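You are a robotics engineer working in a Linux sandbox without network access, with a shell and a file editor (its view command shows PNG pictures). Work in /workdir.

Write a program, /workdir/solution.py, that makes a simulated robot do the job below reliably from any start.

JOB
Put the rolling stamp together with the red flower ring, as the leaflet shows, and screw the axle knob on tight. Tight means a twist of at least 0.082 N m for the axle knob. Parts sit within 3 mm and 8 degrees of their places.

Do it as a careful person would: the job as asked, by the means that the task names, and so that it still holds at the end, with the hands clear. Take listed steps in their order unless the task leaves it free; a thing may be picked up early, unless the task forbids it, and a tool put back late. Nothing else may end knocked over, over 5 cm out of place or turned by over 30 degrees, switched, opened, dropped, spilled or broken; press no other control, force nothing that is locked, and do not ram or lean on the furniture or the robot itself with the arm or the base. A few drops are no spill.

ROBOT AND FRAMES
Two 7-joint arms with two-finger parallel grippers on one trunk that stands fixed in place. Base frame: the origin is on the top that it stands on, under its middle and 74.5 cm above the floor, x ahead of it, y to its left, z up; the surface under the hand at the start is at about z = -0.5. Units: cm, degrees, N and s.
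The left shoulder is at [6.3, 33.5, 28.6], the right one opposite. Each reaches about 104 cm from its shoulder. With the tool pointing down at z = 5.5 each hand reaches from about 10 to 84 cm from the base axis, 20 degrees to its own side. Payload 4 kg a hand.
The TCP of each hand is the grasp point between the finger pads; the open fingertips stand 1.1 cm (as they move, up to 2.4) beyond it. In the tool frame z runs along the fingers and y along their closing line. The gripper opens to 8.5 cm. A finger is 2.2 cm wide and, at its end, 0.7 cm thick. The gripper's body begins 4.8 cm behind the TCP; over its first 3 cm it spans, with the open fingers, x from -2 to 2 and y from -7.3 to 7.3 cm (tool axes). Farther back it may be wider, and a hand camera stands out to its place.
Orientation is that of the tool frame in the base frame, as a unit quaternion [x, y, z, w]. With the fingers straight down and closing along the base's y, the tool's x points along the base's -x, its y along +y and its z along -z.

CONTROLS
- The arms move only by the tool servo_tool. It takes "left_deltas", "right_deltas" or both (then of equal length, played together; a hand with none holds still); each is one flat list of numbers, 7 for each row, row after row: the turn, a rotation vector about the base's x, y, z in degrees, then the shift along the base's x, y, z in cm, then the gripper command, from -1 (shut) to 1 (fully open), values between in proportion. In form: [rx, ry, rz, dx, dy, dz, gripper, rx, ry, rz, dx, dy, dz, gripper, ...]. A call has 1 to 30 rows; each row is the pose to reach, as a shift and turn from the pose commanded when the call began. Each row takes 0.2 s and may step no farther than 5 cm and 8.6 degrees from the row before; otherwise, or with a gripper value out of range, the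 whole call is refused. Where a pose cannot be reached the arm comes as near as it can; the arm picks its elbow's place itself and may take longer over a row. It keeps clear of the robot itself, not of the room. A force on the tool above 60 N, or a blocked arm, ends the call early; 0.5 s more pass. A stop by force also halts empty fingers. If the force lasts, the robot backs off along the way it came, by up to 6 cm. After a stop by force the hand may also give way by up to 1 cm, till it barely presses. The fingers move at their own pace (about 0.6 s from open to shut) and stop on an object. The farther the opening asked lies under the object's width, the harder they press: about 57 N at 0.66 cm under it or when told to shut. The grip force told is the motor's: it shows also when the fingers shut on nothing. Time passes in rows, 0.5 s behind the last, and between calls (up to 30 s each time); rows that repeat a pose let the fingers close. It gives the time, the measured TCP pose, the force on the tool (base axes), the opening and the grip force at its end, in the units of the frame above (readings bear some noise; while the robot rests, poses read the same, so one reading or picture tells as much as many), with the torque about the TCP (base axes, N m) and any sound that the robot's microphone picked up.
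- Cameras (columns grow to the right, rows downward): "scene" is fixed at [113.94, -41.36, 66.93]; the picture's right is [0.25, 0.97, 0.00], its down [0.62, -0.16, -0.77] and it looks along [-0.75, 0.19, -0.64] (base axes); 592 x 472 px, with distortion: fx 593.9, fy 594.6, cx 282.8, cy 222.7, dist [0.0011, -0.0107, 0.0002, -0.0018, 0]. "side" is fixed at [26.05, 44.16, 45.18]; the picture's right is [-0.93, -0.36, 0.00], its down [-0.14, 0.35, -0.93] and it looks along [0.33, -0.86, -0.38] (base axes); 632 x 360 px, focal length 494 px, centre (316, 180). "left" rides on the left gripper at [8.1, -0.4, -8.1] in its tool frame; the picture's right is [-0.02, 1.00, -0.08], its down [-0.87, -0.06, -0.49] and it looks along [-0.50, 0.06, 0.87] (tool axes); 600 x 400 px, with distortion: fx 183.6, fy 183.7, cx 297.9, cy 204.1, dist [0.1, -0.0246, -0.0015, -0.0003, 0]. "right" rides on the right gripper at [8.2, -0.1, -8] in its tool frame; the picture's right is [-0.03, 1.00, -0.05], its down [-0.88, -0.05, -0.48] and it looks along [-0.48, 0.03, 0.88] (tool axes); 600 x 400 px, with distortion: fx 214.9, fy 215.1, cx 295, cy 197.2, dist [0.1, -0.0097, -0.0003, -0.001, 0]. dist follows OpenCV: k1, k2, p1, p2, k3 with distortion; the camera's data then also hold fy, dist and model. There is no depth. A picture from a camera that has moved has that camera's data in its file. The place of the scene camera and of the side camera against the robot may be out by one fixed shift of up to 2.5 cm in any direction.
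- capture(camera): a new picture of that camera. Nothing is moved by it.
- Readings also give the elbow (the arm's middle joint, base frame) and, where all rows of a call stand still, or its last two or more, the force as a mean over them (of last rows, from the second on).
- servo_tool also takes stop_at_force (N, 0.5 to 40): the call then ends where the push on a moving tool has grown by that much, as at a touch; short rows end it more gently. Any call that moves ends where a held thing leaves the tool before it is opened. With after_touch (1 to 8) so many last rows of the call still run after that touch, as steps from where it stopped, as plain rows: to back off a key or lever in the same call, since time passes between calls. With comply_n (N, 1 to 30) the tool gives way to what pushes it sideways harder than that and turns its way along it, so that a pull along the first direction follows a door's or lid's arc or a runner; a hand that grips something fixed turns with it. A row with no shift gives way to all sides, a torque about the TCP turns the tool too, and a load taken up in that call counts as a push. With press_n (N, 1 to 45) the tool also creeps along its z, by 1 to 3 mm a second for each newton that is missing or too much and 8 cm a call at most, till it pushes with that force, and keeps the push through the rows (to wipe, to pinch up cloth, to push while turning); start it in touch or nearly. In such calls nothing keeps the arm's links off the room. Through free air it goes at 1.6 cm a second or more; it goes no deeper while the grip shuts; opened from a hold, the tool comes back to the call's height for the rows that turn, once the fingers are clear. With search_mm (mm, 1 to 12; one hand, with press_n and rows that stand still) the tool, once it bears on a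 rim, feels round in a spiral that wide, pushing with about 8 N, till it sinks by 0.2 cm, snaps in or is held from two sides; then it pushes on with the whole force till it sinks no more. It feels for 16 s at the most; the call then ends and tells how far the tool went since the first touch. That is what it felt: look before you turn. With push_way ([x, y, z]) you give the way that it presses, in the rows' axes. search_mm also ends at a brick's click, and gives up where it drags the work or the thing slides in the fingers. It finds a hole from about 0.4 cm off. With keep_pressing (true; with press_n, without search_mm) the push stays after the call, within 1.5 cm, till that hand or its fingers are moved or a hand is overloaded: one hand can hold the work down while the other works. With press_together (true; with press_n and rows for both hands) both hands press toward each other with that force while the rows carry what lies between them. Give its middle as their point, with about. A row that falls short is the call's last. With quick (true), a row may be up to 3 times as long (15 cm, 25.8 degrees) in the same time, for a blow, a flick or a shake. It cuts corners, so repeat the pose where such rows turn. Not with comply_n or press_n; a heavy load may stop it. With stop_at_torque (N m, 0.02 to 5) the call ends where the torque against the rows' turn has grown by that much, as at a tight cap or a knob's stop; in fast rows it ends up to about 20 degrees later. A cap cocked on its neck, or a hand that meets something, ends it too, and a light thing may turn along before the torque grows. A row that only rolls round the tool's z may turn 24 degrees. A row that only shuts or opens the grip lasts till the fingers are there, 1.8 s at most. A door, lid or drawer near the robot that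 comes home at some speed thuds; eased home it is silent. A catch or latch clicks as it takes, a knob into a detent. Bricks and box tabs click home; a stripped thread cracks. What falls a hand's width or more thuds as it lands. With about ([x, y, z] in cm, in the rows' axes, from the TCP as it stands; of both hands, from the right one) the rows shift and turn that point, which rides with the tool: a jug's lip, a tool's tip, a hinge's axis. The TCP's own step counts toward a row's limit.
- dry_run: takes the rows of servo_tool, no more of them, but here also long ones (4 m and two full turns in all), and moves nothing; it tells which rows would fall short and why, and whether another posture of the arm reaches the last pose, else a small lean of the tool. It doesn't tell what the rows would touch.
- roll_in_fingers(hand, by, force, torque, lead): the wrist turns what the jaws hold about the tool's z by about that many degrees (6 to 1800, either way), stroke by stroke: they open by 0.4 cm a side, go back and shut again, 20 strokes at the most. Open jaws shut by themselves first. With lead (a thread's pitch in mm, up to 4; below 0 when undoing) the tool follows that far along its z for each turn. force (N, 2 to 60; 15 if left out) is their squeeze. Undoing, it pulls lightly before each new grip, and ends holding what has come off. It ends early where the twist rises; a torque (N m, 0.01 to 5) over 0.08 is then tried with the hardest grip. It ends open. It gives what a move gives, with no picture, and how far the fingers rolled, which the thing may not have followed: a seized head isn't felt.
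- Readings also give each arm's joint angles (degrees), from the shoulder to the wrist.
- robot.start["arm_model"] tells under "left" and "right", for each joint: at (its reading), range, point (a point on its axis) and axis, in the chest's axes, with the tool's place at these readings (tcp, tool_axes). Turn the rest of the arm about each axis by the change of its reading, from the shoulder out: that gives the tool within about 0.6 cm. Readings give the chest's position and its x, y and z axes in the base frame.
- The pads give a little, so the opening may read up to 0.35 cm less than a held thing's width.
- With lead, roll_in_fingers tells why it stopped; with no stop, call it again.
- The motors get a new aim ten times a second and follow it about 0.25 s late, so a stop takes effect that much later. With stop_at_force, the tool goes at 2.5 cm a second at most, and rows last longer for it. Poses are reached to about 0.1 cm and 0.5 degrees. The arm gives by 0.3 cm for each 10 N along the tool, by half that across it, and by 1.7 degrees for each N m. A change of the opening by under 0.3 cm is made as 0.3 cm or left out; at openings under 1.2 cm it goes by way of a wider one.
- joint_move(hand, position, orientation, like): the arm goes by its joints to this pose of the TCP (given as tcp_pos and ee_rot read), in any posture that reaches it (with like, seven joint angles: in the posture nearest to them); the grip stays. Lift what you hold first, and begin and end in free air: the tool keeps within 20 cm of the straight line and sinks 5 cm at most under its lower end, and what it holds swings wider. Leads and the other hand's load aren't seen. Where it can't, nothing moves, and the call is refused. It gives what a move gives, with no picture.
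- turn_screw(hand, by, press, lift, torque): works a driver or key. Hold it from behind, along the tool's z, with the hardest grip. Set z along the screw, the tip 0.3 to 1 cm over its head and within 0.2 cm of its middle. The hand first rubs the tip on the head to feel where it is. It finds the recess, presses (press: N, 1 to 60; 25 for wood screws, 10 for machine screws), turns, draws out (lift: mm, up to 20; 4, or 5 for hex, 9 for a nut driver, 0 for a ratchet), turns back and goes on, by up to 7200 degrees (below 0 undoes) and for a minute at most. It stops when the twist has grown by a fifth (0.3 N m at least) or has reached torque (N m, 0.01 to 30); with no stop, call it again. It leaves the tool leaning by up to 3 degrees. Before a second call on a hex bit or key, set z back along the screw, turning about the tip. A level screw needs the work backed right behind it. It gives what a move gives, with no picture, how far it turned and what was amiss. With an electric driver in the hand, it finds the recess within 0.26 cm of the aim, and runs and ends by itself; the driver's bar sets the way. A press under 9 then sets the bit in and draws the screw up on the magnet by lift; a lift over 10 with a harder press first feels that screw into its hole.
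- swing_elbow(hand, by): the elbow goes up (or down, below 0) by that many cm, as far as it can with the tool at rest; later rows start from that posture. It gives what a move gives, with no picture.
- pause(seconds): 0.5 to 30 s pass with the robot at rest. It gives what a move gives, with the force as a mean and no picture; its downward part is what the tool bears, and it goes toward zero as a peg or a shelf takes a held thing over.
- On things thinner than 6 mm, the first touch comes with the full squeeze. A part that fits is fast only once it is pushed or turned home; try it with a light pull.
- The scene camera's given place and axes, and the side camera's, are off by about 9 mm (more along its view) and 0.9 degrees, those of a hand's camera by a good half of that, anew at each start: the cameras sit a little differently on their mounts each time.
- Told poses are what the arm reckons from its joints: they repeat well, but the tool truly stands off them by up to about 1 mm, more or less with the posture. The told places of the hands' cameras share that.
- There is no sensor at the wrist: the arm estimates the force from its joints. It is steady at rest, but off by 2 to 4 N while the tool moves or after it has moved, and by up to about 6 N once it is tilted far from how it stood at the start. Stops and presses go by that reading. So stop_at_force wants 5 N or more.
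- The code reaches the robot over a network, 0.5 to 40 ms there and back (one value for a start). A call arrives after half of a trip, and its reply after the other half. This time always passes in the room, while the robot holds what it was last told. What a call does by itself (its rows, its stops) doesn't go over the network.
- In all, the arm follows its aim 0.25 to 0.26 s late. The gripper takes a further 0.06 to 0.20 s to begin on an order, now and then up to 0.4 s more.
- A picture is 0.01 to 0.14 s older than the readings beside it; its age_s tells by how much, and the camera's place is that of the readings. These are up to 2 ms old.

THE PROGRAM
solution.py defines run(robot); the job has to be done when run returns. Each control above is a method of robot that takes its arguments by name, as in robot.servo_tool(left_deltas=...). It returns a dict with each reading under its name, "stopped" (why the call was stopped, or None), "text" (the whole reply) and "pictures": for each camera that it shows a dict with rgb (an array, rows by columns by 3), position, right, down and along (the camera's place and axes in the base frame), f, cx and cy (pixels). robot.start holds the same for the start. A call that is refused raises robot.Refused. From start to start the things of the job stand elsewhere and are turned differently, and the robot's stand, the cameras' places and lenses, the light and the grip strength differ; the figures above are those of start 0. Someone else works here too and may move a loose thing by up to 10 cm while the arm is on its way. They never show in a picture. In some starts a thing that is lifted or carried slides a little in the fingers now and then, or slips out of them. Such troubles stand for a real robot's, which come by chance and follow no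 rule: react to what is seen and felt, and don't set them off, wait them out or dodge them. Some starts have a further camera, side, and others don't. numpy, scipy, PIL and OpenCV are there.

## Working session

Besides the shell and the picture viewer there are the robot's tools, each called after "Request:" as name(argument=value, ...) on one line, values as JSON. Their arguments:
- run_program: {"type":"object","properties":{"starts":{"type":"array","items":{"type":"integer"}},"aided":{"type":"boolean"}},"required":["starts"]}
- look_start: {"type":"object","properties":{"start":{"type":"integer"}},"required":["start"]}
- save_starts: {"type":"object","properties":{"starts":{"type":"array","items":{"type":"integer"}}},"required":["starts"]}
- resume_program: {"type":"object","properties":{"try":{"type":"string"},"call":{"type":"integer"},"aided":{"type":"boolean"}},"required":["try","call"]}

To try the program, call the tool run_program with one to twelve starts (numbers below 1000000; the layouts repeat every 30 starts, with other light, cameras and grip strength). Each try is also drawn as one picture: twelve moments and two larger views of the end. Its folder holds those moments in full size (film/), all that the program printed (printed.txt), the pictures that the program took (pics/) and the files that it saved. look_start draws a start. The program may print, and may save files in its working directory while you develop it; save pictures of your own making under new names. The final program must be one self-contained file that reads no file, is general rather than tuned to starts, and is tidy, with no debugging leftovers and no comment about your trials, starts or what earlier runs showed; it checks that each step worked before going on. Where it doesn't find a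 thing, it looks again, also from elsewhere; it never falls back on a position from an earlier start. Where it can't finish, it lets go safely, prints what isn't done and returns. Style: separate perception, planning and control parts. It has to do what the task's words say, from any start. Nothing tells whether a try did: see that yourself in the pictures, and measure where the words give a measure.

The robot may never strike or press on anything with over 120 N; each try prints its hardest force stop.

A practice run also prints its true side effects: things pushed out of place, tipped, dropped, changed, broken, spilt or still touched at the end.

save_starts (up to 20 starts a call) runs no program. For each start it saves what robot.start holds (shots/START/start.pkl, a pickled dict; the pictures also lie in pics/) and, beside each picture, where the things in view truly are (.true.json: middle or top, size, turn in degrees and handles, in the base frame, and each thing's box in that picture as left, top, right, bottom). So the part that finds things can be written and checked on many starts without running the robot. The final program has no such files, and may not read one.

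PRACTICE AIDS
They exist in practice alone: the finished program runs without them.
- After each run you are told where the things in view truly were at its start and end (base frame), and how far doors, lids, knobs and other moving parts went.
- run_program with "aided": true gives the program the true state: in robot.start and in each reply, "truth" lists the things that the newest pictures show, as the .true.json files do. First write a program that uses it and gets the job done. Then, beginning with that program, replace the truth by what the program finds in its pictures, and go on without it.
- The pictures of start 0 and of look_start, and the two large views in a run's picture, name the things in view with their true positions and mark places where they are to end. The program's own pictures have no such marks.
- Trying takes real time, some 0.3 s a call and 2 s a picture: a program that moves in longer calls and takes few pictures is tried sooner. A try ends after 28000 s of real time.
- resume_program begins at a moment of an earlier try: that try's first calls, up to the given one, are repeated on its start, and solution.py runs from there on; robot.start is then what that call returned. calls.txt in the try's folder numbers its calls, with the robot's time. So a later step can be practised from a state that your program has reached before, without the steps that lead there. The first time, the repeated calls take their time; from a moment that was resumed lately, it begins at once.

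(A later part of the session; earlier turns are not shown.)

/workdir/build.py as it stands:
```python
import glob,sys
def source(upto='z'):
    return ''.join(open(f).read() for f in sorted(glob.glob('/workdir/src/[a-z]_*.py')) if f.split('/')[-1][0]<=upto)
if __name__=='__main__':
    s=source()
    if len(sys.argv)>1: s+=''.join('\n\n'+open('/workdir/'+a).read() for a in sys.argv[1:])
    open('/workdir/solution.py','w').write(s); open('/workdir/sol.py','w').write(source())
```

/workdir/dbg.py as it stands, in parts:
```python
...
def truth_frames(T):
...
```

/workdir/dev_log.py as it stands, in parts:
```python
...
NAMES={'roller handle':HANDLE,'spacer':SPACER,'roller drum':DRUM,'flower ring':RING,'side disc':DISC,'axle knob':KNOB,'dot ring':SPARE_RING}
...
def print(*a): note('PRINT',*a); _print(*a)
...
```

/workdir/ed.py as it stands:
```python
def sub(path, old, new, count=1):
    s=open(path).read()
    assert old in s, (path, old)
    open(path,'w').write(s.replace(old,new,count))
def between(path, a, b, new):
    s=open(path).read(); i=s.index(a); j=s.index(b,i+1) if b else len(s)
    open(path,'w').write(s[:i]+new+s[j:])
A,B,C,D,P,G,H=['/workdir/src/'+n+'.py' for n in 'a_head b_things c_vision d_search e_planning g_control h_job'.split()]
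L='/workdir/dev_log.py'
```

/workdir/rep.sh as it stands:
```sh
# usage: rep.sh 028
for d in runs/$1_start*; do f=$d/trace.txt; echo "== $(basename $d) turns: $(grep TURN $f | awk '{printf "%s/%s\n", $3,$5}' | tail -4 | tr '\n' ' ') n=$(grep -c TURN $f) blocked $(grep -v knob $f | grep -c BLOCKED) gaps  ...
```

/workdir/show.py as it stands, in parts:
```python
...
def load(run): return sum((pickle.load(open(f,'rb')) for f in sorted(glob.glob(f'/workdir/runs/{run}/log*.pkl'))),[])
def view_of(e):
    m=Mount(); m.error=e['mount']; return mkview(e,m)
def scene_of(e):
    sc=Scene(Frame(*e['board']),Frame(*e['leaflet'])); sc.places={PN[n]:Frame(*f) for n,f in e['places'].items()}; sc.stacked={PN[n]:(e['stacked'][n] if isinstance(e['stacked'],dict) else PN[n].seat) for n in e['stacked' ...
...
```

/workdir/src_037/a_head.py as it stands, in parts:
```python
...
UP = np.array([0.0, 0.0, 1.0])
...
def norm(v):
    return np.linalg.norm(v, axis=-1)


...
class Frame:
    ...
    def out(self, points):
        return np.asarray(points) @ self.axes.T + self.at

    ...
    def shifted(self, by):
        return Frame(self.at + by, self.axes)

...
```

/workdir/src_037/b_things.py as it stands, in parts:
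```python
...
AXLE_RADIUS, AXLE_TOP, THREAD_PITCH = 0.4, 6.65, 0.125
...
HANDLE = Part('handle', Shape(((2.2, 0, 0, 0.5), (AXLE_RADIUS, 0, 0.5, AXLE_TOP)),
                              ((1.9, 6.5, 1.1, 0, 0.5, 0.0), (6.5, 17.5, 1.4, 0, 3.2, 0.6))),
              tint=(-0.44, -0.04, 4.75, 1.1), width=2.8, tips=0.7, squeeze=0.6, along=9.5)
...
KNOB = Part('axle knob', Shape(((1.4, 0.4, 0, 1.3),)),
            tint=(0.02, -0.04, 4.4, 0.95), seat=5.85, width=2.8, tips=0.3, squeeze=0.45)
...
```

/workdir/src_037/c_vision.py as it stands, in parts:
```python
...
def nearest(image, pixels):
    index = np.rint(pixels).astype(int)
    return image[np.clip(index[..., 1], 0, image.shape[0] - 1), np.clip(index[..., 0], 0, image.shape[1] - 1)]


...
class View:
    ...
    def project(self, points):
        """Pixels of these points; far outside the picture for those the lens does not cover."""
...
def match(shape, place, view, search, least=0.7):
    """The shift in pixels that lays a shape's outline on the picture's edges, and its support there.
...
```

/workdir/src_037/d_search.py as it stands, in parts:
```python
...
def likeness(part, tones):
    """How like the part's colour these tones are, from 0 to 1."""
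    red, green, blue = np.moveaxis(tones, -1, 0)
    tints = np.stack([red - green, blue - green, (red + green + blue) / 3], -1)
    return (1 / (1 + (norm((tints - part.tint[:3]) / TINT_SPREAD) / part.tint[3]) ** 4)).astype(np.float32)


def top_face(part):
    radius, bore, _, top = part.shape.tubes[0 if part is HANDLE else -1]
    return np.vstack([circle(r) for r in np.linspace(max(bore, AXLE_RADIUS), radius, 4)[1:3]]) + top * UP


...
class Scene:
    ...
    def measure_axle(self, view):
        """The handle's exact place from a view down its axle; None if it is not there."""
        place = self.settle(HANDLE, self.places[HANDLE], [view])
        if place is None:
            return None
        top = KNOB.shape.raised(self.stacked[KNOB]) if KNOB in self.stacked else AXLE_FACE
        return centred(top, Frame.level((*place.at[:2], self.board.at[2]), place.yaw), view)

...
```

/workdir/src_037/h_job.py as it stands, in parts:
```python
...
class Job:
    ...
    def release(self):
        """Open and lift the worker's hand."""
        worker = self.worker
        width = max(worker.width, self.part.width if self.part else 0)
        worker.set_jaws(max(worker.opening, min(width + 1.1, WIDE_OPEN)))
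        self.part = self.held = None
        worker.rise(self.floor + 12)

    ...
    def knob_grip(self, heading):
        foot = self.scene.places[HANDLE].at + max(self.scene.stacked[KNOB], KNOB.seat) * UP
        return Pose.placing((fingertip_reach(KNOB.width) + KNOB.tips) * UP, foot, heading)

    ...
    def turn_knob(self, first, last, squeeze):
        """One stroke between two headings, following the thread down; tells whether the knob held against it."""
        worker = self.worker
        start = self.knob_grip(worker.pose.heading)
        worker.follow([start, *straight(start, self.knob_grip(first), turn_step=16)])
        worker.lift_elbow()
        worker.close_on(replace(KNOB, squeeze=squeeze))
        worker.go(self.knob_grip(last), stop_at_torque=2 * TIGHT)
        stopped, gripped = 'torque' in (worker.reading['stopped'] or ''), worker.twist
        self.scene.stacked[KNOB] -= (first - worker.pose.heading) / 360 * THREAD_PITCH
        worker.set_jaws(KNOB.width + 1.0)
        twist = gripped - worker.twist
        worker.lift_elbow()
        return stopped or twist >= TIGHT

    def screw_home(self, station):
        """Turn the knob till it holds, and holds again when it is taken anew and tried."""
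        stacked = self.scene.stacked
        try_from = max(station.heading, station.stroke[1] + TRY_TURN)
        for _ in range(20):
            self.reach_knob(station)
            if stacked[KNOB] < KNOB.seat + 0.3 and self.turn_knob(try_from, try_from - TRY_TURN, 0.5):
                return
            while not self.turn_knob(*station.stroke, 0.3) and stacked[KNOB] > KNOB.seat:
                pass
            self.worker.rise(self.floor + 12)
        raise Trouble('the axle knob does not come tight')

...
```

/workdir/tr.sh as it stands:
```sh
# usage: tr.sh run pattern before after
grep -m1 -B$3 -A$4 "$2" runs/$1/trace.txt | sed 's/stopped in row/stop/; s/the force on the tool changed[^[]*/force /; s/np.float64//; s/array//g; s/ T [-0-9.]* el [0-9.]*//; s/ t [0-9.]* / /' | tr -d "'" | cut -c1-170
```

```bash
cd /workdir && export OMP_NUM_THREADS=1 && for f in runs/03[0-9]_*/trace.txt; do grep "TURN" $f | tail -1 | awk '{printf "%s ", $5}'; done | tr ' ' '\n' | sort | uniq -c | tr '\n' ';'; python - <<'E'
from ed import *
sub(H,"""        foot = self.scene.places[HANDLE].at + max(self.scene.stacked[KNOB], KNOB.seat) * UP
""","""        foot = self.scene.places[HANDLE].at + self.scene.stacked[KNOB] * UP
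""")
sub(H,"""        worker = self.worker
        start = self.knob_grip(worker.pose.heading)""","""        worker, stacked = self.worker, self.scene.stacked
        start = self.knob_grip(worker.pose.heading)""")
sub(H,"""        self.scene.stacked[KNOB] -= (first - worker.pose.heading) / 360 * THREAD_PITCH
""","""        stacked[KNOB] = max(stacked[KNOB] - (first - worker.pose.heading) / 360 * THREAD_PITCH, KNOB.seat)
""")
sub(H,"KNOB.seat + 0.3 and","KNOB.seat + THREAD_PITCH and")
E
awk 'length>120' src/*.py; python build.py dev_log.py
```

```text
      1 5.53;      1 5.70;      1 5.80;      9 5.81;      2 5.82;      2 5.83;      3 5.84;      2 5.85;      5 5.86;      8 5.87;      3 5.88;      6 5.89;     22 5.90;
```

```bash
cd /workdir && export OMP_NUM_THREADS=1 && python - <<'E'
from ed import *
sub(H,"KNOB.seat + THREAD_PITCH and","KNOB.seat + 0.1 and")
E
python build.py dev_log.py
```

```text
(no output)
```

Request:
run_program(starts=[145,146,147,148,149,150,151,152,153,154,155,157], aided=true)

```text
start 145: the program ran to its end; ended at 590 s after 310 calls; force stops 0; side effects: none; picture: runs/040_start145/film.png
truly, at the start (base frame, cm): roller handle middle [66.1, 36.1, 3.8], turned 133.0 degrees; spacer middle [50.5, 38.0, 0.9], turned 114.0 degrees; roller drum middle [49.8, 17.5, 2.0], turned 38.0 degrees; flower ring middle [38.4, 34.5, 1.7], turned -147.0 degrees; side disc middle [27.9, 22.2, 1.0], turned -156.0 degrees; axle knob middle [43.5, 24.5, 1.1], turned 31.0 degrees; rolling stamp leaflet middle [40.9, -6.5, 13.0], turned -164.0 degrees; project board middle [46.8, 25.1, 0.1], turned -172.0 degrees; dot ring middle [64.6, 20.7, 1.7], turned -172.0 degrees
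truly, at the end (base frame, cm): roller handle middle [62.5, 30.3, 3.8], turned 178.0 degrees; spacer middle [70.2, 30.0, 1.4], turned 139.0 degrees; roller drum middle [70.2, 30.0, 3.5], turned 84.0 degrees; flower ring middle [70.2, 30.0, 3.6], turned -116.0 degrees; side disc middle [70.2, 30.0, 5.6], turned -98.0 degrees; axle knob middle [70.1, 30.0, 7.0], turned 81.0 degrees; rolling stamp leaflet middle [40.9, -6.5, 13.0], turned -164.0 degrees; project board middle [46.8, 25.1, 0.1], turned -172.0 degrees
the axle knob has slid in the fingers; trying again
The stamp is put together and its axle knob is tight.
calls 310 pics 56 clock 589.5 real 1150

start 146: the program ran to its end; ended at 572 s after 302 calls; force stops 0; side effects: none; picture: runs/040_start146/film.png
truly, at the start (base frame, cm): roller handle middle [59.7, 24.0, 3.9], turned 19.0 degrees; spacer middle [63.4, 4.2, 1.0], turned 78.0 degrees; roller drum middle [44.4, 25.8, 2.1], turned -131.0 degrees; flower ring middle [86.1, 5.8, 1.9], turned -157.0 degrees; side disc middle [38.5, 9.6, 1.1], turned -28.0 degrees; axle knob middle [81.2, 16.5, 1.2], turned 156.0 degrees; rolling stamp leaflet middle [57.1, -17.7, 13.1], turned -168.0 degrees; project board middle [62.0, 16.1, 0.2], turned 171.0 degrees
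truly, at the end (base frame, cm): roller handle middle [54.3, 14.7, 3.9], turned -73.0 degrees; spacer middle [52.1, 22.0, 1.5], turned 111.0 degrees; roller drum middle [52.1, 22.0, 3.6], turned -115.0 degrees; flower ring middle [52.1, 22.1, 3.8], turned -133.0 degrees; side disc middle [52.1, 22.0, 5.7], turned 12.0 degrees; axle knob middle [52.0, 22.0, 7.1], turned 173.0 degrees; rolling stamp leaflet middle [57.1, -17.7, 13.1], turned -168.0 degrees
The stamp is put together and its axle knob is tight.
calls 302 pics 55 clock 571.9 real 1197

start 147: the program ran to its end; ended at 535 s after 272 calls; force stops 0; side effects: none; picture: runs/040_start147/film.png
truly, at the start (base frame, cm): roller handle middle [43.0, 23.7, 3.9], turned -24.0 degrees; spacer middle [75.0, 23.2, 1.0], turned -119.0 degrees; roller drum middle [61.7, 21.8, 2.1], turned -34.0 degrees; flower ring middle [25.4, 25.3, 1.9], turned 140.0 degrees; side disc middle [26.7, 10.0, 1.1], turned -81.0 degrees; axle knob middle [63.3, 27.5, 1.2], turned 64.0 degrees; rolling stamp leaflet middle [47.7, -12.2, 13.1], turned -167.0 degrees; project board middle [48.7, 19.0, 0.2], turned -172.0 degrees; dot ring middle [66.5, 14.4, 1.9], turned -172.0 degrees
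truly, at the end (base frame, cm): roller handle middle [42.4, 22.3, 3.9], turned -39.0 degrees; spacer middle [36.4, 27.1, 1.5], turned -76.0 degrees; roller drum middle [36.4, 27.1, 3.6], turned 11.0 degrees; flower ring middle [36.4, 27.1, 3.8], turned -164.0 degrees; side disc middle [36.4, 27.1, 5.7], turned 1.0 degrees; axle knob middle [36.4, 27.1, 7.1], turned 109.0 degrees; rolling stamp leaflet middle [47.7, -12.2, 13.1], turned -167.0 degrees; project board middle [48.7, 19.0, 0.2], turned -172.0 degrees
The stamp is put together and its axle knob is tight.
calls 272 pics 49 clock 535.0 real 1133

start 148: the program ran to its end; ended at 584 s after 316 calls; force stops 0; side effects: none; picture: runs/040_start148/film.png
truly, at the start (base frame, cm): roller handle middle [41.6, 33.7, 3.8], turned 160.0 degrees; spacer middle [64.6, 41.5, 0.9], turned 62.0 degrees; roller drum middle [64.9, 29.1, 2.0], turned -134.0 degrees; flower ring middle [44.4, 18.7, 1.8], turned 136.0 degrees; side disc middle [52.4, 24.5, 1.0], turned -174.0 degrees; axle knob middle [25.4, 22.8, 1.1], turned -152.0 degrees; rolling stamp leaflet middle [46.2, -4.3, 13.0], turned -172.0 degrees; project board middle [50.1, 29.1, 0.1], turned -179.0 degrees
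truly, at the end (base frame, cm): roller handle middle [40.2, 27.2, 3.8], turned -157.0 degrees; spacer middle [47.2, 30.3, 1.4], turned 24.0 degrees; roller drum middle [47.2, 30.2, 3.5], turned -108.0 degrees; flower ring middle [47.2, 30.2, 3.7], turned 127.0 degrees; side disc middle [47.2, 30.3, 5.6], turned 167.0 degrees; axle knob middle [47.2, 30.2, 7.0], turned -122.0 degrees; rolling stamp leaflet middle [46.2, -4.3, 13.0], turned -172.0 degrees; project board middle [50.1, 29.1, 0.1], turned -179.0 degrees
the left hand did not arrive (stopped in row 4 (left hand): the held thing left the tool; the commanded pose is now the measured one); trying again
the drum is not on the axle; trying again
the drum has slid in the fingers; trying again
The stamp is put together and its axle knob is tight.
calls 316 pics 62 clock 584.1 real 1176

start 149: the program ran to its end; ended at 517 s after 272 calls; force stops 0; side effects: none; picture: runs/040_start149/film.png
truly, at the start (base frame, cm): roller handle middle [47.2, 12.8, 3.8], turned 151.0 degrees; spacer middle [64.1, 3.6, 1.0], turned -172.0 degrees; roller drum middle [82.5, 13.8, 2.0], turned -172.0 degrees; flower ring middle [34.3, 27.4, 1.8], turned 110.0 degrees; side disc middle [51.2, 25.9, 1.1], turned 69.0 degrees; axle knob middle [67.8, 26.6, 1.1], turned 89.0 degrees; rolling stamp leaflet middle [52.1, -16.6, 13.0], turned -170.0 degrees; project board middle [59.6, 14.8, 0.1], turned 173.0 degrees
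truly, at the end (base frame, cm): roller handle middle [45.8, 11.0, 3.8], turned 165.0 degrees; spacer middle [53.2, 9.0, 1.5], turned 153.0 degrees; roller drum middle [53.2, 9.0, 3.5], turned 139.0 degrees; flower ring middle [53.2, 9.0, 3.7], turned 86.0 degrees; side disc middle [53.2, 9.0, 5.7], turned 15.0 degrees; axle knob middle [53.1, 9.0, 7.0], turned 35.0 degrees; rolling stamp leaflet middle [52.1, -16.6, 13.0], turned -170.0 degrees; project board middle [59.6, 14.7, 0.1], turned 173.0 degrees
The stamp is put together and its axle knob is tight.
calls 272 pics 49 clock 517.3 real 1095

start 150: the program ran to its end; ended at 538 s after 294 calls; force stops 0; side effects: none; picture: runs/040_start150/film.png
truly, at the start (base frame, cm): roller handle middle [52.4, -22.5, 3.5], turned 109.0 degrees; spacer middle [66.9, -46.3, 0.7], turned 84.0 degrees; roller drum middle [34.6, -14.4, 1.7], turned -53.0 degrees; flower ring middle [42.9, -33.2, 1.5], turned -170.0 degrees; side disc middle [25.9, -19.9, 0.8], turned 165.0 degrees; axle knob middle [67.2, -32.6, 0.8], turned -97.0 degrees; rolling stamp leaflet middle [33.9, -54.2, 12.7], turned 137.0 degrees; dot ring middle [57.4, -48.9, 1.5], turned 130.0 degrees; project board middle [51.9, -31.4, -0.2], turned 130.0 degrees
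truly, at the end (base frame, cm): roller handle middle [52.5, -22.9, 3.5], turned 108.0 degrees; spacer middle [54.9, -30.3, 1.2], turned 125.0 degrees; roller drum middle [54.9, -30.3, 3.2], turned -78.0 degrees; flower ring middle [54.8, -30.3, 3.4], turned -156.0 degrees; side disc middle [54.8, -30.3, 5.4], turned 145.0 degrees; axle knob middle [54.9, -30.2, 6.7], turned -77.0 degrees; rolling stamp leaflet middle [33.9, -54.2, 12.7], turned 137.0 degrees; dot ring middle [57.4, -48.9, 1.5], turned 130.0 degrees; project board middle [51.9, -31.4, -0.2], turned 130.0 degrees
the right hand did not arrive (stopped in row 7 (right hand): the held thing left the tool; the commanded pose is now the measured one); trying again
the drum is not on the axle; trying again
The stamp is put together and its axle knob is tight.
calls 294 pics 56 clock 538.1 real 1021

start 151: the program ran to its end; ended at 576 s after 311 calls; force stops 0; side effects: none; picture: runs/040_start151/film.png
truly, at the start (base frame, cm): roller handle middle [55.0, -21.0, 3.9], turned -35.0 degrees; spacer middle [69.5, -9.8, 0.7], turned 68.0 degrees; roller drum middle [88.3, -22.8, 2.1], turned 16.0 degrees; flower ring middle [56.0, -6.7, 1.9], turned -5.0 degrees; side disc middle [40.8, -5.6, 1.2], turned 160.0 degrees; axle knob middle [51.1, 0.6, 1.2], turned -49.0 degrees; rolling stamp leaflet middle [45.9, -44.2, 13.1], turned 149.0 degrees; project board middle [60.5, -20.5, 0.2], turned 148.0 degrees; dot ring middle [71.2, -35.4, 1.9], turned 148.0 degrees
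truly, at the end (base frame, cm): roller handle middle [41.7, -15.5, 3.9], turned 159.0 degrees; spacer middle [48.9, -18.2, 1.6], turned 58.0 degrees; roller drum middle [48.9, -18.2, 3.6], turned 53.0 degrees; flower ring middle [48.9, -18.2, 3.8], turned -20.0 degrees; side disc middle [48.8, -18.2, 5.8], turned 155.0 degrees; axle knob middle [48.9, -18.2, 7.1], turned -48.0 degrees; rolling stamp leaflet middle [45.9, -44.2, 13.1], turned 149.0 degrees
the flower ring has slid in the fingers; trying again
The stamp is put together and its axle knob is tight.
calls 311 pics 58 clock 575.6 real 1178

start 152: the program ran to its end; ended at 554 s after 292 calls; force stops 0; side effects: none; picture: runs/040_start152/film.png
truly, at the start (base frame, cm): roller handle middle [40.0, 46.3, 3.5], turned -48.0 degrees; spacer middle [53.7, 35.8, 0.7], turned 134.0 degrees; roller drum middle [59.9, 54.4, 1.7], turned 37.0 degrees; flower ring middle [27.8, 36.7, 1.5], turned -20.0 degrees; side disc middle [21.3, 34.0, 0.8], turned 119.0 degrees; axle knob middle [53.6, 51.6, 0.8], turned 36.0 degrees; project board middle [49.2, 42.1, -0.2], turned -139.0 degrees; dot ring middle [66.6, 48.0, 1.5], turned -139.0 degrees
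truly, at the end (base frame, cm): roller handle middle [40.1, 37.0, 3.5], turned -64.0 degrees; spacer middle [36.8, 43.9, 1.2], turned 162.0 degrees; roller drum middle [36.8, 43.9, 3.2], turned 54.0 degrees; flower ring middle [36.8, 43.8, 3.4], turned 51.0 degrees; side disc middle [36.8, 43.9, 5.4], turned 153.0 degrees; axle knob middle [36.8, 43.9, 6.7], turned 57.0 degrees; project board middle [49.1, 42.1, -0.2], turned -139.0 degrees
The stamp is put together and its axle knob is tight.
calls 292 pics 54 clock 554.0 real 1038

start 153: the program ran to its end; ended at 524 s after 287 calls; force stops 0; side effects: none; picture: runs/040_start153/film.png
truly, at the start (base frame, cm): roller handle middle [40.8, 49.2, 3.2], turned -108.0 degrees; spacer middle [52.5, 39.4, 0.4], turned 163.0 degrees; roller drum middle [53.2, 59.1, 1.4], turned 58.0 degrees; flower ring middle [16.4, 38.3, 1.2], turned -14.0 degrees; side disc middle [28.0, 31.7, 0.5], turned 61.0 degrees; axle knob middle [19.2, 45.8, 0.5], turned 59.0 degrees; project board middle [42.4, 47.7, -0.5], turned -151.0 degrees; dot ring middle [60.7, 49.7, 1.2], turned -151.0 degrees; rolling stamp leaflet middle [63.0, 23.2, 12.4], turned -147.0 degrees
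truly, at the end (base frame, cm): roller handle middle [40.9, 49.1, 3.2], turned -109.0 degrees; spacer middle [41.8, 55.8, 0.9], turned 137.0 degrees; roller drum middle [43.4, 56.4, 2.9], turned 46.0 degrees; flower ring middle [43.5, 56.4, 3.1], turned -6.0 degrees; side disc middle [43.4, 56.4, 5.1], turned 81.0 degrees; axle knob middle [43.4, 56.4, 6.4], turned 36.0 degrees; project board middle [42.4, 47.7, -0.5], turned -151.0 degrees; dot ring middle [60.7, 49.7, 1.2], turned -151.0 degrees; rolling stamp leaflet middle [63.0, 23.2, 12.4], turned -147.0 degrees
the left hand did not arrive (stopped in row 5 (left hand): the held thing left the tool; the commanded pose is now the measured one); trying again
The stamp is put together and its axle knob is tight.
calls 287 pics 52 clock 523.8 real 1069

start 154: the program ran to its end; ended at 533 s after 276 calls; force stops 0; side effects: none; picture: runs/040_start154/film.png
truly, at the start (base frame, cm): roller handle middle [48.3, 15.3, 3.5], turned -176.0 degrees; spacer middle [53.3, 23.3, 0.6], turned 145.0 degrees; roller drum middle [21.9, 28.4, 1.7], turned 31.0 degrees; flower ring middle [68.6, 26.9, 1.4], turned -12.0 degrees; side disc middle [25.9, 12.1, 0.7], turned 44.0 degrees; axle knob middle [23.1, 16.9, 0.8], turned -38.0 degrees; rolling stamp leaflet middle [51.7, -4.0, 12.7], turned -174.0 degrees; project board middle [44.6, 24.8, -0.2], turned -169.0 degrees
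truly, at the end (base frame, cm): roller handle middle [48.2, 15.5, 3.5], turned -177.0 degrees; spacer middle [55.9, 15.9, 1.1], turned 99.0 degrees; roller drum middle [55.9, 16.0, 3.2], turned 8.0 degrees; flower ring middle [55.9, 16.0, 3.3], turned -55.0 degrees; side disc middle [55.9, 16.0, 5.3], turned 98.0 degrees; axle knob middle [55.9, 15.9, 6.7], turned -34.0 degrees; rolling stamp leaflet middle [51.7, -4.0, 12.7], turned -174.0 degrees; project board middle [44.6, 24.8, -0.2], turned -169.0 degrees
The stamp is put together and its axle knob is tight.
calls 276 pics 52 clock 532.6 real 1109

start 155: the program ran to its end; ended at 526 s after 275 calls; force stops 0; side effects: none; picture: runs/040_start155/film.png
truly, at the start (base frame, cm): roller handle middle [55.3, -5.8, 3.5], turned 178.0 degrees; spacer middle [76.7, -18.8, 0.7], turned -166.0 degrees; roller drum middle [71.8, -13.0, 1.7], turned 0.0 degrees; flower ring middle [49.0, -13.4, 1.5], turned -171.0 degrees; side disc middle [52.7, -20.1, 0.8], turned 6.0 degrees; axle knob middle [40.5, -13.7, 0.8], turned -161.0 degrees; rolling stamp leaflet middle [42.6, -40.0, 12.7], turned 148.0 degrees; project board middle [59.3, -13.6, -0.2], turned 145.0 degrees; dot ring middle [69.3, -29.1, 1.5], turned 145.0 degrees
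truly, at the end (base frame, cm): roller handle middle [55.3, -5.9, 3.5], turned 178.0 degrees; spacer middle [63.0, -6.2, 1.2], turned -129.0 degrees; roller drum middle [63.0, -6.2, 3.2], turned 33.0 degrees; flower ring middle [63.0, -6.2, 3.4], turned -143.0 degrees; side disc middle [63.0, -6.2, 5.4], turned 40.0 degrees; axle knob middle [63.0, -6.2, 6.7], turned -144.0 degrees; rolling stamp leaflet middle [42.6, -40.0, 12.7], turned 148.0 degrees; project board middle [59.4, -13.6, -0.2], turned 145.0 degrees; dot ring middle [69.3, -29.1, 1.5], turned 145.0 degrees
The stamp is put together and its axle knob is tight.
calls 275 pics 47 clock 525.8 real 1094

start 157: the program ran to its end; ended at 537 s after 280 calls; force stops 0; side effects: none; picture: runs/040_start157/film.png
truly, at the start (base frame, cm): roller handle middle [52.0, 30.1, 3.6], turned 21.0 degrees; spacer middle [79.0, 21.2, 0.1], turned 81.0 degrees; roller drum middle [30.1, 22.7, 1.8], turned 10.0 degrees; flower ring middle [51.3, 39.4, 1.6], turned 116.0 degrees; side disc middle [32.5, 14.1, 0.9], turned 170.0 degrees; axle knob middle [67.3, 37.8, 0.9], turned 178.0 degrees; rolling stamp leaflet middle [59.2, -1.7, 12.8], turned -165.0 degrees; project board middle [51.8, 31.2, -0.1], turned -161.0 degrees
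truly, at the end (base frame, cm): roller handle middle [47.0, 26.4, 3.6], turned -55.0 degrees; spacer middle [42.6, 32.6, 1.3], turned 109.0 degrees; roller drum middle [42.6, 32.6, 3.3], turned 111.0 degrees; flower ring middle [42.6, 32.6, 3.5], turned 124.0 degrees; side disc middle [42.6, 32.6, 5.5], turned -136.0 degrees; axle knob middle [42.6, 32.6, 6.8], turned -166.0 degrees; rolling stamp leaflet middle [59.2, -1.7, 12.8], turned -165.0 degrees; project board middle [51.8, 31.2, -0.1], turned -161.0 degrees
The stamp is put together and its axle knob is tight.
calls 280 pics 51 clock 536.5 real 1080
```

```bash
cd /workdir && bash rep.sh 040; bash tr.sh 040_start153 "did not arrive" 12 14 | cut -c1-200; cat show.py | head -50
```

```text
== 040_start145 turns: 0/5.97 0/5.92 1/5.90 1/5.89  n=16 blocked 0 gaps 0.03 0.02 0.05 -0.00 0.01 0.02  minelbow 37.48 lifts 16 0
== 040_start146 turns: 1/5.85 0/5.85 0/5.85 1/5.85  n=19 blocked 0 gaps 0.04 0.01 0.06 0.04 0.01 0.05  minelbow 40.79 lifts 1 0
== 040_start147 turns: 0/5.92 0/5.87 1/5.85 1/5.85  n=17 blocked 0 gaps 0.01 -0.01 0.04 -0.00 -0.02 0.06  minelbow 42.59 lifts 2 0
== 040_start148 turns: 0/5.97 0/5.92 1/5.90 1/5.89  n=16 blocked 0 gaps -0.01 -0.69 -0.03 0.01 -0.04 -0.05 -0.02  minelbow 47.0 lifts 1 0
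== 040_start149 turns: 0/5.97 0/5.92 1/5.90 1/5.89  n=16 blocked 0 gaps -0.07 -0.07 -0.05 -0.08 -0.08 -0.06  minelbow 45.11 lifts 0 0
== 040_start150 turns: 0/5.97 0/5.92 1/5.90 1/5.90  n=16 blocked 4 gaps 0.01 -0.72 0.02 0.07 0.02 0.02 0.01  minelbow 44.18 lifts 2 0
== 040_start151 turns: 0/5.97 0/5.92 1/5.89 1/5.89  n=16 blocked 0 gaps 0.03 0.01 0.08 0.01 0.01 0.01  minelbow 44.9 lifts 2 0
== 040_start152 turns: 0/5.97 0/5.92 1/5.90 1/5.90  n=16 blocked 0 gaps -0.03 -0.05 -0.01 -0.05 -0.05 -0.05  minelbow 43.79 lifts 2 0
== 040_start153 turns: 0/5.97 0/5.92 1/5.90 1/5.90  n=16 blocked 0 gaps -0.01 0.01 0.05 0.01 -0.01 -0.00  minelbow 46.91 lifts 2 1
== 040_start154 turns: 0/5.97 0/5.92 1/5.90 1/5.90  n=16 blocked 0 gaps 0.01 0.00 0.03 -0.01 0.01 -0.00  minelbow 49.98 lifts 5 0
== 040_start155 turns: 0/5.97 0/5.92 1/5.87 1/5.86  n=16 blocked 0 gaps 0.07 0.06 0.08 0.06 0.05 0.08  minelbow 44.71 lifts 14 0
== 040_start157 turns: 0/5.97 0/5.92 1/5.90 1/5.89  n=16 blocked 0 gaps 0.02 0.04 0.07 0.05 0.05 0.04  minelbow 43.69 lifts 3 0
30 l [take_upright, take] [52.47, 39.3, 2.5] F [2.1, -0.6, 1.2] w 3.77 0.1  
31 l [close_on, set_jaws] [52.47, 39.3, 2.5] F [2.1, -0.7, 1.6] w 2.16 41.1  
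32 pic [_run_code, mount, take_upright, take]
   taken spacer [-0.16  0.21] true (([ 0.01, -0.  , -0.05]), 1)
33 l [look_from, travel] [35.36, 54.05, 15.49] F [2.1, -0.4, -0.4] w 2.16 40.7  
34 pic [mount, thread_on, measure_axle, look_from]
   hold spacer [0.025 0.    2.646] px [0.17 0.42] None true (([ 0.04, -0.03, -0.06]), 0)
   axle (([43.22, 56.5 , -0.15]), (-108.0), ([ 0.06,  0.03, -0.05]))
35 l [look_from, travel] [43.18, 56.56, 10.26] F [-1.2, -1.1, 2.0] w 1.64 0.0 stop 5 (left hand): the held thing left the tool; the comman [heard: thud]
36 l [release, set_jaws] [43.18, 56.56, 10.25] F [-1.3, -0.8, 1.8] w 3.28 0.0  
37 l [release, rise] [43.18, 56.61, 11.79] F [1.5, -1.4, 0.2] w 3.28 0.1  
38 l [release, rise] [43.12, 56.51, 11.86] F [2.7, -0.6, 0.4] w 3.28 0.1  
PRINT the left hand did not arrive (stop 5 (left hand): the held thing left the tool; the commanded pose is now the measured one); trying again
39 l [look_from, travel] [35.39, 54.03, 15.51] F [1.2, 0.8, 1.4] w 3.28 0.1  
40 pic [mount, sits, measure_axle, look_from]
   axle (([43.21, 56.48, -0.15]), (-108.0), ([ 0.04,  0.  , -0.05]))
41 l [sits, travel] [43.23, 56.44, 11.42] F [-0.7, -0.4, 1.9] w 1.36 0.1  
42 l [mount, sits] [43.22, 56.45, 11.44] F [-0.6, -0.4, 1.8] w 1.36 0.1  
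43 l [mount, sits] [43.22, 56.46, 3.77] F [1.7, -1.4, 3.6] w 1.36 0.1 stop 29 (left hand): force 
   PRESS gap -0.01 {stop_at_force: 8}
44 l [sits, rise] [43.24, 56.49, 5.28] F [0.1, -0.5, -1.3] w 1.36 0.0  
45 l [sits, rise] [43.2, 56.43, 11.85] F [0.9, 0.4, -0.6] w 1.36 0.0  
   SITS spacer True
46 l [look_from, travel] [46.04, 55.13, 11.9] F [-0.7, 0.1, 0.5] w 5.75 0.0  
47 pic [take_upright, take, locate, look_from]
48 l [look_from, travel] [53.26, 59.08, 6.64] F [1.3, -0.8, 0.7] w 5.75 0.0  
49 pic [take_upright, take, locate, look_from]
import sys
from dbg import *
PN={p.name:p for p in NAMES.values()}
def load(run): return sum((pickle.load(open(f,'rb')) for f in sorted(glob.glob(f'/workdir/runs/{run}/log*.pkl'))),[])
def view_of(e):
    m=Mount(); m.error=e['mount']; return mkview(e,m)
def scene_of(e):
    sc=Scene(Frame(*e['board']),Frame(*e['leaflet'])); sc.places={PN[n]:Frame(*f) for n,f in e['places'].items()}; sc.stacked={PN[n]:(e['stacked'][n] if isinstance(e['stacked'],dict) else PN[n].seat) for n in e['stacked']}; return sc
def annotate(e,k=1.5):
    v=view_of(e); im=np.asarray(e['pic']['rgb'],np.uint8)[...,::-1].copy(); im=(255*(im/255.)**0.8).astype(np.uint8); im=cv2.resize(im,None,fx=k,fy=k,interpolation=cv2.INTER_CUBIC)
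    if e['board']:
        sc=scene_of(e); B=[(sc.shape(p),f) for p,f in sc.places.items()]
        if e['part']: B.append((PN[e['part']].shape,v.tool@Frame(*e['held'])))
        for sh,f in B:
            p,_=Outline.of(sh,f,v).seen(f,v)
            for q in ((p+0.5)*k-0.5)[::2]: cv2.circle(im,(int(q[0]*4),int(q[1]*4)),3,(0,255,0),-1,cv2.LINE_AA,2)
    return im
if __name__=='__main__':
    L=load(sys.argv[1]); a,b=int(sys.argv[2]),int(sys.argv[3]); E=[e for e in L if a<=e['n']<=b]
    cols=2 if len(E)<=4 else 3
    mont([annotate(e) for e in E],'v/a.png',cols,900 if cols==2 else 660,[f"{e['n']} {e['stack'][-2:]}" for e in E])
```

```bash
cd /workdir && export OMP_NUM_THREADS=1 && python show.py 040_start153 34 40
```

```text
(no output)
```

View /workdir/v/a.png

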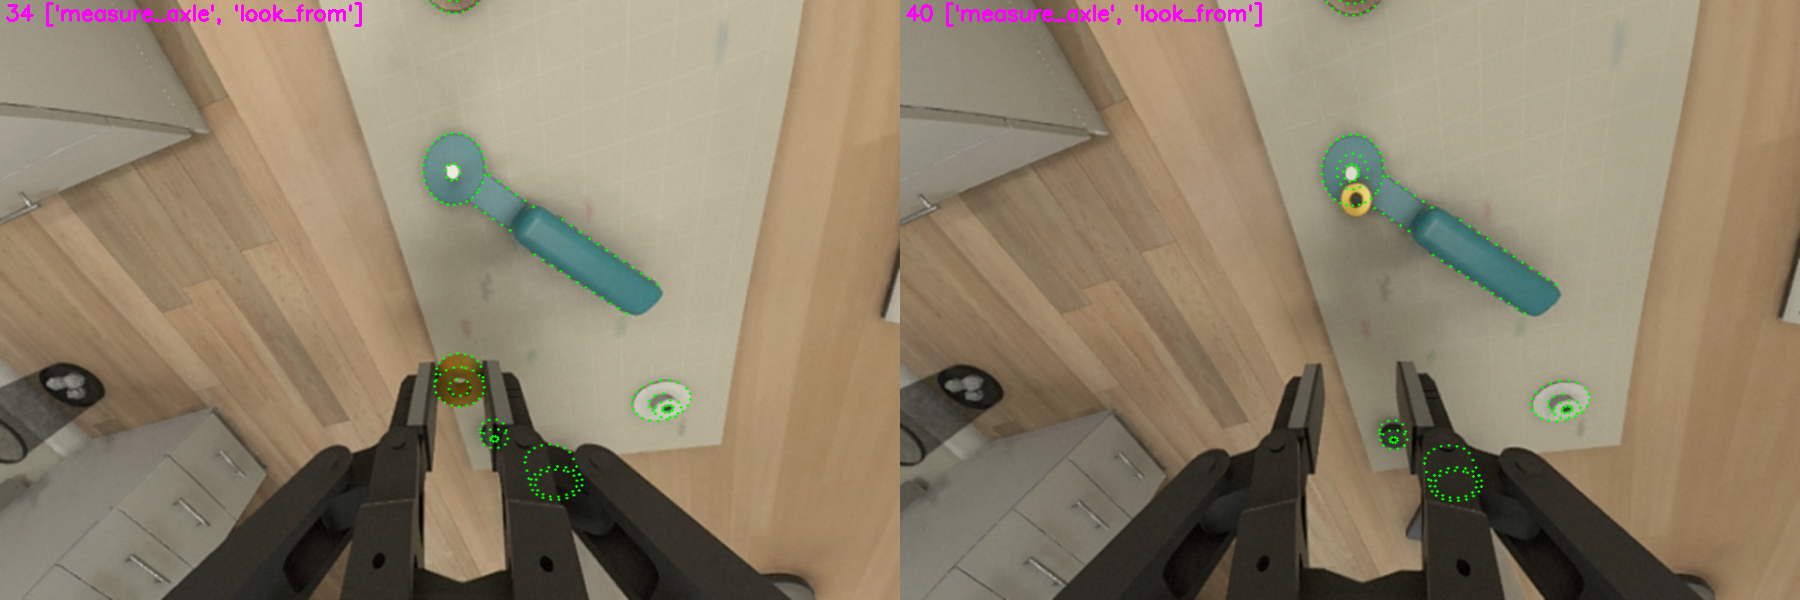

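```bash
cd /workdir && export OMP_NUM_THREADS=1 && cat > t41.py <<'E'
from show import *
R=[]
for d in sorted(glob.glob('runs/03[0-9]_*')+glob.glob('runs/04*'))[int(sys.argv[1])::2]:
    if not glob.glob(d+'/log00.pkl'): continue
    for e in load(d[5:]):
        if 'sits' in e['stack'] and 'measure_axle' in e['stack'] and 'find_again' not in e['stack'] and 'look_round' not in e['stack']:
            sc=scene_of(e); v=view_of(e); h=sc.measure_axle(v); part=list(sc.stacked)[-1]
            n=[k for k,p in NAMES.items() if p is part][0]; F=truth_frames(e['truth'])
            on=n in F and norm((F[n].at-F['roller handle'].at)[:2])<0.4
            if h is None: R.append((d[5:],e['n'],part.name,on,None)); continue
            pl=h.shifted(sc.stacked[part]*UP); s,b=match(part.shape,pl,v,0.15)
            l=likeness(part, nearest(v.tones, v.project(pl.out(top_face(part)))))
            R.append((d[5:],e['n'],part.name,on,(b,np.median(l),np.percentile(l,25),norm(s))))
pickle.dump(R,open('o%s.pkl'%sys.argv[1],'wb'))
E
(timeout 570 python t41.py 0 & timeout 570 python t41.py 1; wait); python - <<'E'
import pickle,numpy as np
R=pickle.load(open('/workdir/o0.pkl','rb'))+pickle.load(open('/workdir/o1.pkl','rb'))
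for n in sorted({r[2] for r in R}):
    a=np.array([r[4] for r in R if r[2]==n and r[3] and r[4]],float); print(n,len(a),'min',a.min(0).round(2),'p5',np.percentile(a,5,axis=0).round(2),'med',np.median(a,0).round(2),'maxshift',a[:,3].max().round(1))
for r in R:
    if not r[3] or not r[4]: print(r[:4],r[4] and np.round(r[4],2))
E
```

```text
axle knob 155 min [0.67 0.26 0.24 0.  ] p5 [0.77 0.43 0.4  0.01] med [0.84 0.87 0.82 0.14] maxshift 0.5
drum 81 min [0.51 0.54 0.49 0.08] p5 [0.54 0.69 0.61 0.12] med [0.67 0.94 0.9  0.52] maxshift 1.7
flower ring 84 min [0.77 0.59 0.51 0.1 ] p5 [0.8  0.66 0.6  0.18] med [0.84 0.95 0.92 0.67] maxshift 1.7
side disc 77 min [0.71 0.83 0.8  0.04] p5 [0.77 0.92 0.88 0.11] med [0.82 0.98 0.98 0.55] maxshift 0.9
spacer 80 min [0.65 0.13 0.12 0.06] p5 [0.69 0.16 0.14 0.1 ] med [0.77 0.41 0.31 0.49] maxshift 1.2
('030_start70', 89, 'spacer', np.False_) [0.04 0.09 0.08 0.82]
('030_start70', 114, 'spacer', np.False_) [0.08 0.08 0.08 0.73]
('030_start70', 169, 'spacer', np.False_) [0.08 0.08 0.08 0.5 ]
('030_start81', 73, 'drum', np.False_) [0.56 0.1  0.04 1.32]
('030_start81', 96, 'drum', np.False_) [0.57 0.11 0.04 1.37]
('031_start70', 124, 'side disc', np.False_) [0.44 0.87 0.78 2.13]
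('033_start101', 88, 'drum', np.False_) [0.56 0.08 0.03 0.52]
('033_start79', 133, 'side disc', np.False_) [0.4  0.56 0.51 2.86]
('033_start90', 38, 'spacer', np.False_) [0.27 0.08 0.08 1.88]
('039_start122', 73, 'drum', np.False_) [0.47 0.02 0.01 1.69]
('039_start137', 112, 'flower ring', np.False_) [0.48 0.03 0.03 0.36]
('039_start141', 103, 'flower ring', np.False_) [0.32 0.07 0.06 0.27]
('040_start153', 40, 'spacer', np.False_) [0.27 0.11 0.09 1.03]
('030_start75', 60, 'spacer', np.False_) [0.12 0.08 0.07 2.08]
('030_start80', 186, 'spacer', np.False_) [0.33 0.17 0.16 0.91]
('031_start89', 139, 'flower ring', np.False_) [0.43 0.25 0.07 0.99]
('031_start89', 280, 'side disc', np.False_) [0.31 0.07 0.02 1.04]
('033_start89', 54, 'spacer', np.False_) [0.31 0.04 0.03 1.25]
('033_start89', 80, 'spacer', np.False_) [0.35 0.04 0.03 0.98]
('035_start106', 52, 'spacer', np.False_) [0.31 0.07 0.07 1.99]
('035_start110', 107, 'flower ring', np.False_) [0.41 0.05 0.04 0.24]
('036_start127', 88, 'drum', np.False_) [0.52 0.06 0.03 0.78]
('039_start140', 54, 'spacer', np.False_) [0.29 0.07 0.05 1.85]
('040_start148', 76, 'drum', np.False_) [0.53 0.07 0.03 0.8 ]
('040_start150', 65, 'drum', np.False_) [0.58 0.06 0.02 0.93]
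```

```bash
cd /workdir && export OMP_NUM_THREADS=1 && sed -i 's/s,b=match(part.shape,pl,v,0.15)/s,b=match(Shape(tuple((r,0,*z) for r,_,*z in part.shape.tubes)),pl,v,0.15)/' t41.py && (timeout 570 python t41.py 0 & timeout 570 python t41.py 1; wait); cat > t42.py <<'E'
import pickle,numpy as np
R=pickle.load(open('/workdir/o0.pkl','rb'))+pickle.load(open('/workdir/o1.pkl','rb'))
for n in sorted({r[2] for r in R}):
    a=np.array([r[4] for r in R if r[2]==n and r[3] and r[4]],float); print(n,len(a),np.percentile(a[:,0],[0,5,50]).round(2),'neg',[round(float(r[4][0]),2) for r in R if r[2]==n and not r[3]])
E
python t42.py
```

```text
axle knob 155 [0.84 0.94 0.97] neg []
drum 81 [0.47 0.54 0.69] neg [0.57, 0.56, 0.55, 0.45, 0.5, 0.52, 0.57]
flower ring 84 [0.9  0.92 0.96] neg [0.35, 0.27, 0.36, 0.21]
side disc 77 [0.78 0.83 0.9 ] neg [0.43, 0.42, 0.25]
spacer 80 [0.91 0.95 0.98] neg [0.05, 0.03, 0.02, 0.01, -0.21, -0.11, -0.02, 0.04, -0.01, 0.11, -0.03]
```

```bash
cd /workdir && for f in runs/0[2-4]*/trace.txt; do grep -B1 "held thing left" $f | grep -v PRINT | grep -v "^--" | grep -v "release" | sed -E "s/ F \[.*stopped in/ /; s/\(.*//" | cut -c1-75 | paste - - | sed "s|^|$(dirname $f | cut -c6-) |"; done | cut -c1-170; ls dev_*.py
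```

```text
024_start5 32 pic ['_run_module_as_main', '_run_code', '_run']	33 r t 88.8 ['_run', 'set_jaws'] [48.99, -13.39, 2.84]  row 2 
024_start9 34 pic ['_run_module_as_main', '_run_code', '_run']	35 l t 94.0 ['_run', 'set_jaws'] [34.13, 29.59, 3.05]  row 2 
028_start16 104 r t 198.1 ['take_upright', 'take'] [60.3, -27.84, 3.05] F [-0.4, -0.2, 	105 r t 199.2 ['close_on', 'set_jaws'] [60.33, -27.86, 3.19]  row 2 
029_start16    taken side disc [0.72 0.12] true 	136 r t 243.3 ['put_down', 'travel'] [45.41, -9.24, 11.57]  row 7 
030_start70    hold spacer [0.033 0.    2.728] px [1.02 0.48] None true 	83 r t 177.9 ['put_down', 'travel'] [52.77, -22.02, 5.98]  row 12 
030_start70    taken spacer [-0.79  0.25] true 	109 r t 218.6 ['look_from', 'travel'] [46.74, -22.94, 8.88]  row 3 
030_start70    hold spacer [0.009 0.    2.688] px [ 0.19 -1.14] None true 	163 r t 300.8 ['put_down', 'travel'] [47.49, -23.62, 9.88]  row 7 
030_start75    taken spacer [-0.29 -0.06] true 	57 l t 134.8 ['look_from', 'travel'] [35.18, 22.44, 16.23]  row 12 
030_start79 62 l t 147.1 ['put_down', 'travel'] [53.74, 28.62, 5.74] F [-2.2, 1.2, 0.4]	63 l t 148.3 ['lay_down', 'put_down'] [53.76, 28.59, 4.37]  row 5 
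030_start80    hold spacer [0.018 0.    2.676] px [-0.19  0.27] None true 	180 r t 318.6 ['put_down', 'travel'] [53.28, -42.78, 5.71]  row 14 
030_start81    taken drum [0.42 0.1 ] true 	70 r t 157.6 ['look_from', 'travel'] [43.69, -23.3, 15.52]  row 6 
030_start81    taken drum [0.21 0.49] true 	93 r t 191.4 ['look_from', 'travel'] [42.76, -22.11, 15.59]  row 6 
031_start70    taken side disc [-0.02  1.07] true 	121 r t 230.1 ['look_from', 'travel'] [31.78, -24.82, 15.67]  row 14 
031_start89 118 l t 229.8 ['lay_down', 'put_down'] [55.87, 18.83, 4.97]  row 7 	119 l t 230.8 ['lay_down', 'put_down'] [55.91, 18.81, 4.97]  row 1 
031_start89    taken side disc [0.89 0.09] true 	275 l t 441.3 ['look_from', 'travel'] [50.91, 19.16, 10.99]  row 4 
033_start101    taken drum [1.04 0.09] true 	83 r t 171.1 ['look_from', 'travel'] [65.45, -19.33, 10.81]  row 4 
033_start102 97 l t 201.1 ['close_on', 'set_jaws'] [49.34, 13.7, 3.31] F [0.4, 0.5, 0.9]	98 l t 202.4 ['close_on', 'set_jaws'] [49.34, 13.69, 3.33]  row 2 
033_start79    taken side disc [0.51 0.97] true 	128 l t 241.1 ['look_from', 'travel'] [23.84, 12.78, 9.73]  row 7 
033_start89 30 l t 98.8 ['close_on', 'set_jaws'] [45.56, 13.76, 3.54] F [-0.1, 0.0, 4.3	31 l t 100.1 ['put_down', 'travel'] [43.92, 11.32, 6.79]  row 4 
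033_start89    taken spacer [0.26 0.6 ] true 	49 l t 125.2 ['look_from', 'travel'] [59.28, 9.57, 10.8]  row 5 
033_start89    taken spacer [0.62 0.99] true 	75 l t 162.6 ['look_from', 'travel'] [58.15, 10.97, 10.95]  row 5 
033_start90    taken spacer [0.37 0.73] true 	33 r t 100.5 ['look_from', 'travel'] [59.13, -40.86, 10.39]  row 4 
033_start96 116 l t 230.9 ['close_on', 'set_jaws'] [30.26, 53.71, 2.89] F [-1.9, 0.7, 4	117 l t 231.9 ['close_on', 'set_jaws'] [30.26, 53.7, 2.84]  row 2 
035_start105 104 l t 200.4 ['take_upright', 'take'] [61.14, 22.4, 3.36] F [2.0, 0.4, 1.1	105 l t 202.1 ['close_on', 'set_jaws'] [61.16, 22.39, 3.37]  row 3 
035_start106 30 r t 95.7 ['close_on', 'set_jaws'] [75.71, -18.88, 3.53] F [-0.8, -0.8, 2	31 r t 97.5 ['put_down', 'travel'] [59.56, -13.34, 7.59]  row 7 
035_start106    taken spacer [0.11 0.5 ] true 	49 r t 121.1 ['look_from', 'travel'] [67.5, -24.02, 15.77]  row 7 
035_start109 98 l t 195.1 ['close_on', 'set_jaws'] [65.24, 23.79, 2.88] F [-0.3, 2.0, 3.	99 l t 196.4 ['close_on', 'set_jaws'] [65.23, 23.79, 2.88]  row 2 
035_start110    taken flower ring [ 0.24 -1.26] true 	102 r t 199.8 ['put_down', 'travel'] [56.74, -27.13, 5.91]  row 9 
035_start110 139 r t 253.1 ['close_on', 'set_jaws'] [58.42, -28.32, 2.79] F [-0.5, -0.2,	140 r t 254.0 ['close_on', 'set_jaws'] [58.43, -28.32, 2.77]  row 2 
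036_start114 92 r t 193.7 ['take_upright', 'take'] [51.21, -15.88, 2.39] F [0.4, -1.7, 2	93 r t 195.1 ['close_on', 'set_jaws'] [51.24, -15.88, 2.41]  row 3 
036_start122 93 l t 191.6 ['close_on', 'set_jaws'] [27.93, 36.58, 3.03] F [-0.8, 0.7, 1.	94 l t 192.5 ['close_on', 'set_jaws'] [27.95, 36.57, 3.01]  row 2 
036_start127    taken drum [0.26 2.08] true 	83 l t 179.7 ['look_from', 'travel'] [31.98, 25.45, 11.12]  row 7 
039_start122    taken drum [0.11 0.29] true 	70 l t 166.9 ['look_from', 'travel'] [41.12, 44.29, 12.92]  row 7 
039_start122 151 l t 277.5 ['take_upright', 'take'] [53.78, 40.11, 2.8] F [-0.2, 1.0, -0	152 l t 278.9 ['close_on', 'set_jaws'] [53.8, 40.14, 2.87]  row 3 
039_start137    taken flower ring [-0.2  -0.84] true 	109 l t 219.4 ['look_from', 'travel'] [46.62, 31.09, 13.77]  row 8 
039_start138 93 l t 205.3 ['close_on', 'set_jaws'] [29.97, 20.92, 3.3] F [-2.1, -1.5, 3.	94 l t 206.8 ['close_on', 'set_jaws'] [29.94, 20.87, 3.39]  row 2 
039_start139 96 l t 204.4 ['close_on', 'set_jaws'] [65.21, 23.94, 2.71] F [0.3, 0.0, 1.0	97 l t 205.3 ['close_on', 'set_jaws'] [65.23, 23.91, 2.73]  row 2 
039_start140    taken spacer [0.72 0.5 ] true 	49 r t 131.6 ['look_from', 'travel'] [44.88, -34.25, 10.12]  row 5 
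039_start141 97 r t 200.4 ['close_on', 'set_jaws'] [51.28, -28.49, 2.64] F [-0.9, -0.8, 	98 r t 202.2 ['close_on', 'set_jaws'] [51.28, -28.51, 2.63]  row 3 
039_start141    taken flower ring [0.15 0.75] true 	100 r t 203.7 ['look_from', 'travel'] [56.1, -29.34, 15.5]  row 5 
039_start142 93 r t 193.7 ['close_on', 'set_jaws'] [66.45, -14.89, 2.46] F [-0.2, -1.3, 	94 r t 194.5 ['close_on', 'set_jaws'] [66.35, -14.94, 2.46]  row 2 
040_start148    taken drum [ 0.31 -0.07] true 	71 l t 166.6 ['look_from', 'travel'] [55.14, 31.24, 11.19]  row 4 
040_start150    taken drum [1.33 0.06] true 	62 r t 145.5 ['look_from', 'travel'] [46.67, -31.79, 15.49]  row 7 
040_start150 108 r t 209.8 ['take_upright', 'take'] [42.85, -33.28, 2.79] F [1.0, 0.2, 0	109 r t 211.4 ['close_on', 'set_jaws'] [42.9, -33.29, 2.92]  row 3 
040_start152 112 l t 226.2 ['close_on', 'set_jaws'] [50.46, 37.34, 2.88] F [0.4, 1.2, 2.	113 l t 227.1 ['close_on', 'set_jaws'] [50.46, 37.33, 2.89]  row 2 
040_start153    axle 	35 l t 110.5 ['look_from', 'travel'] [43.18, 56.56, 10.26]  row 5 
dev_collect.py
dev_log.py
dev_ring.py
dev_skew.py
dev_twist.py
```

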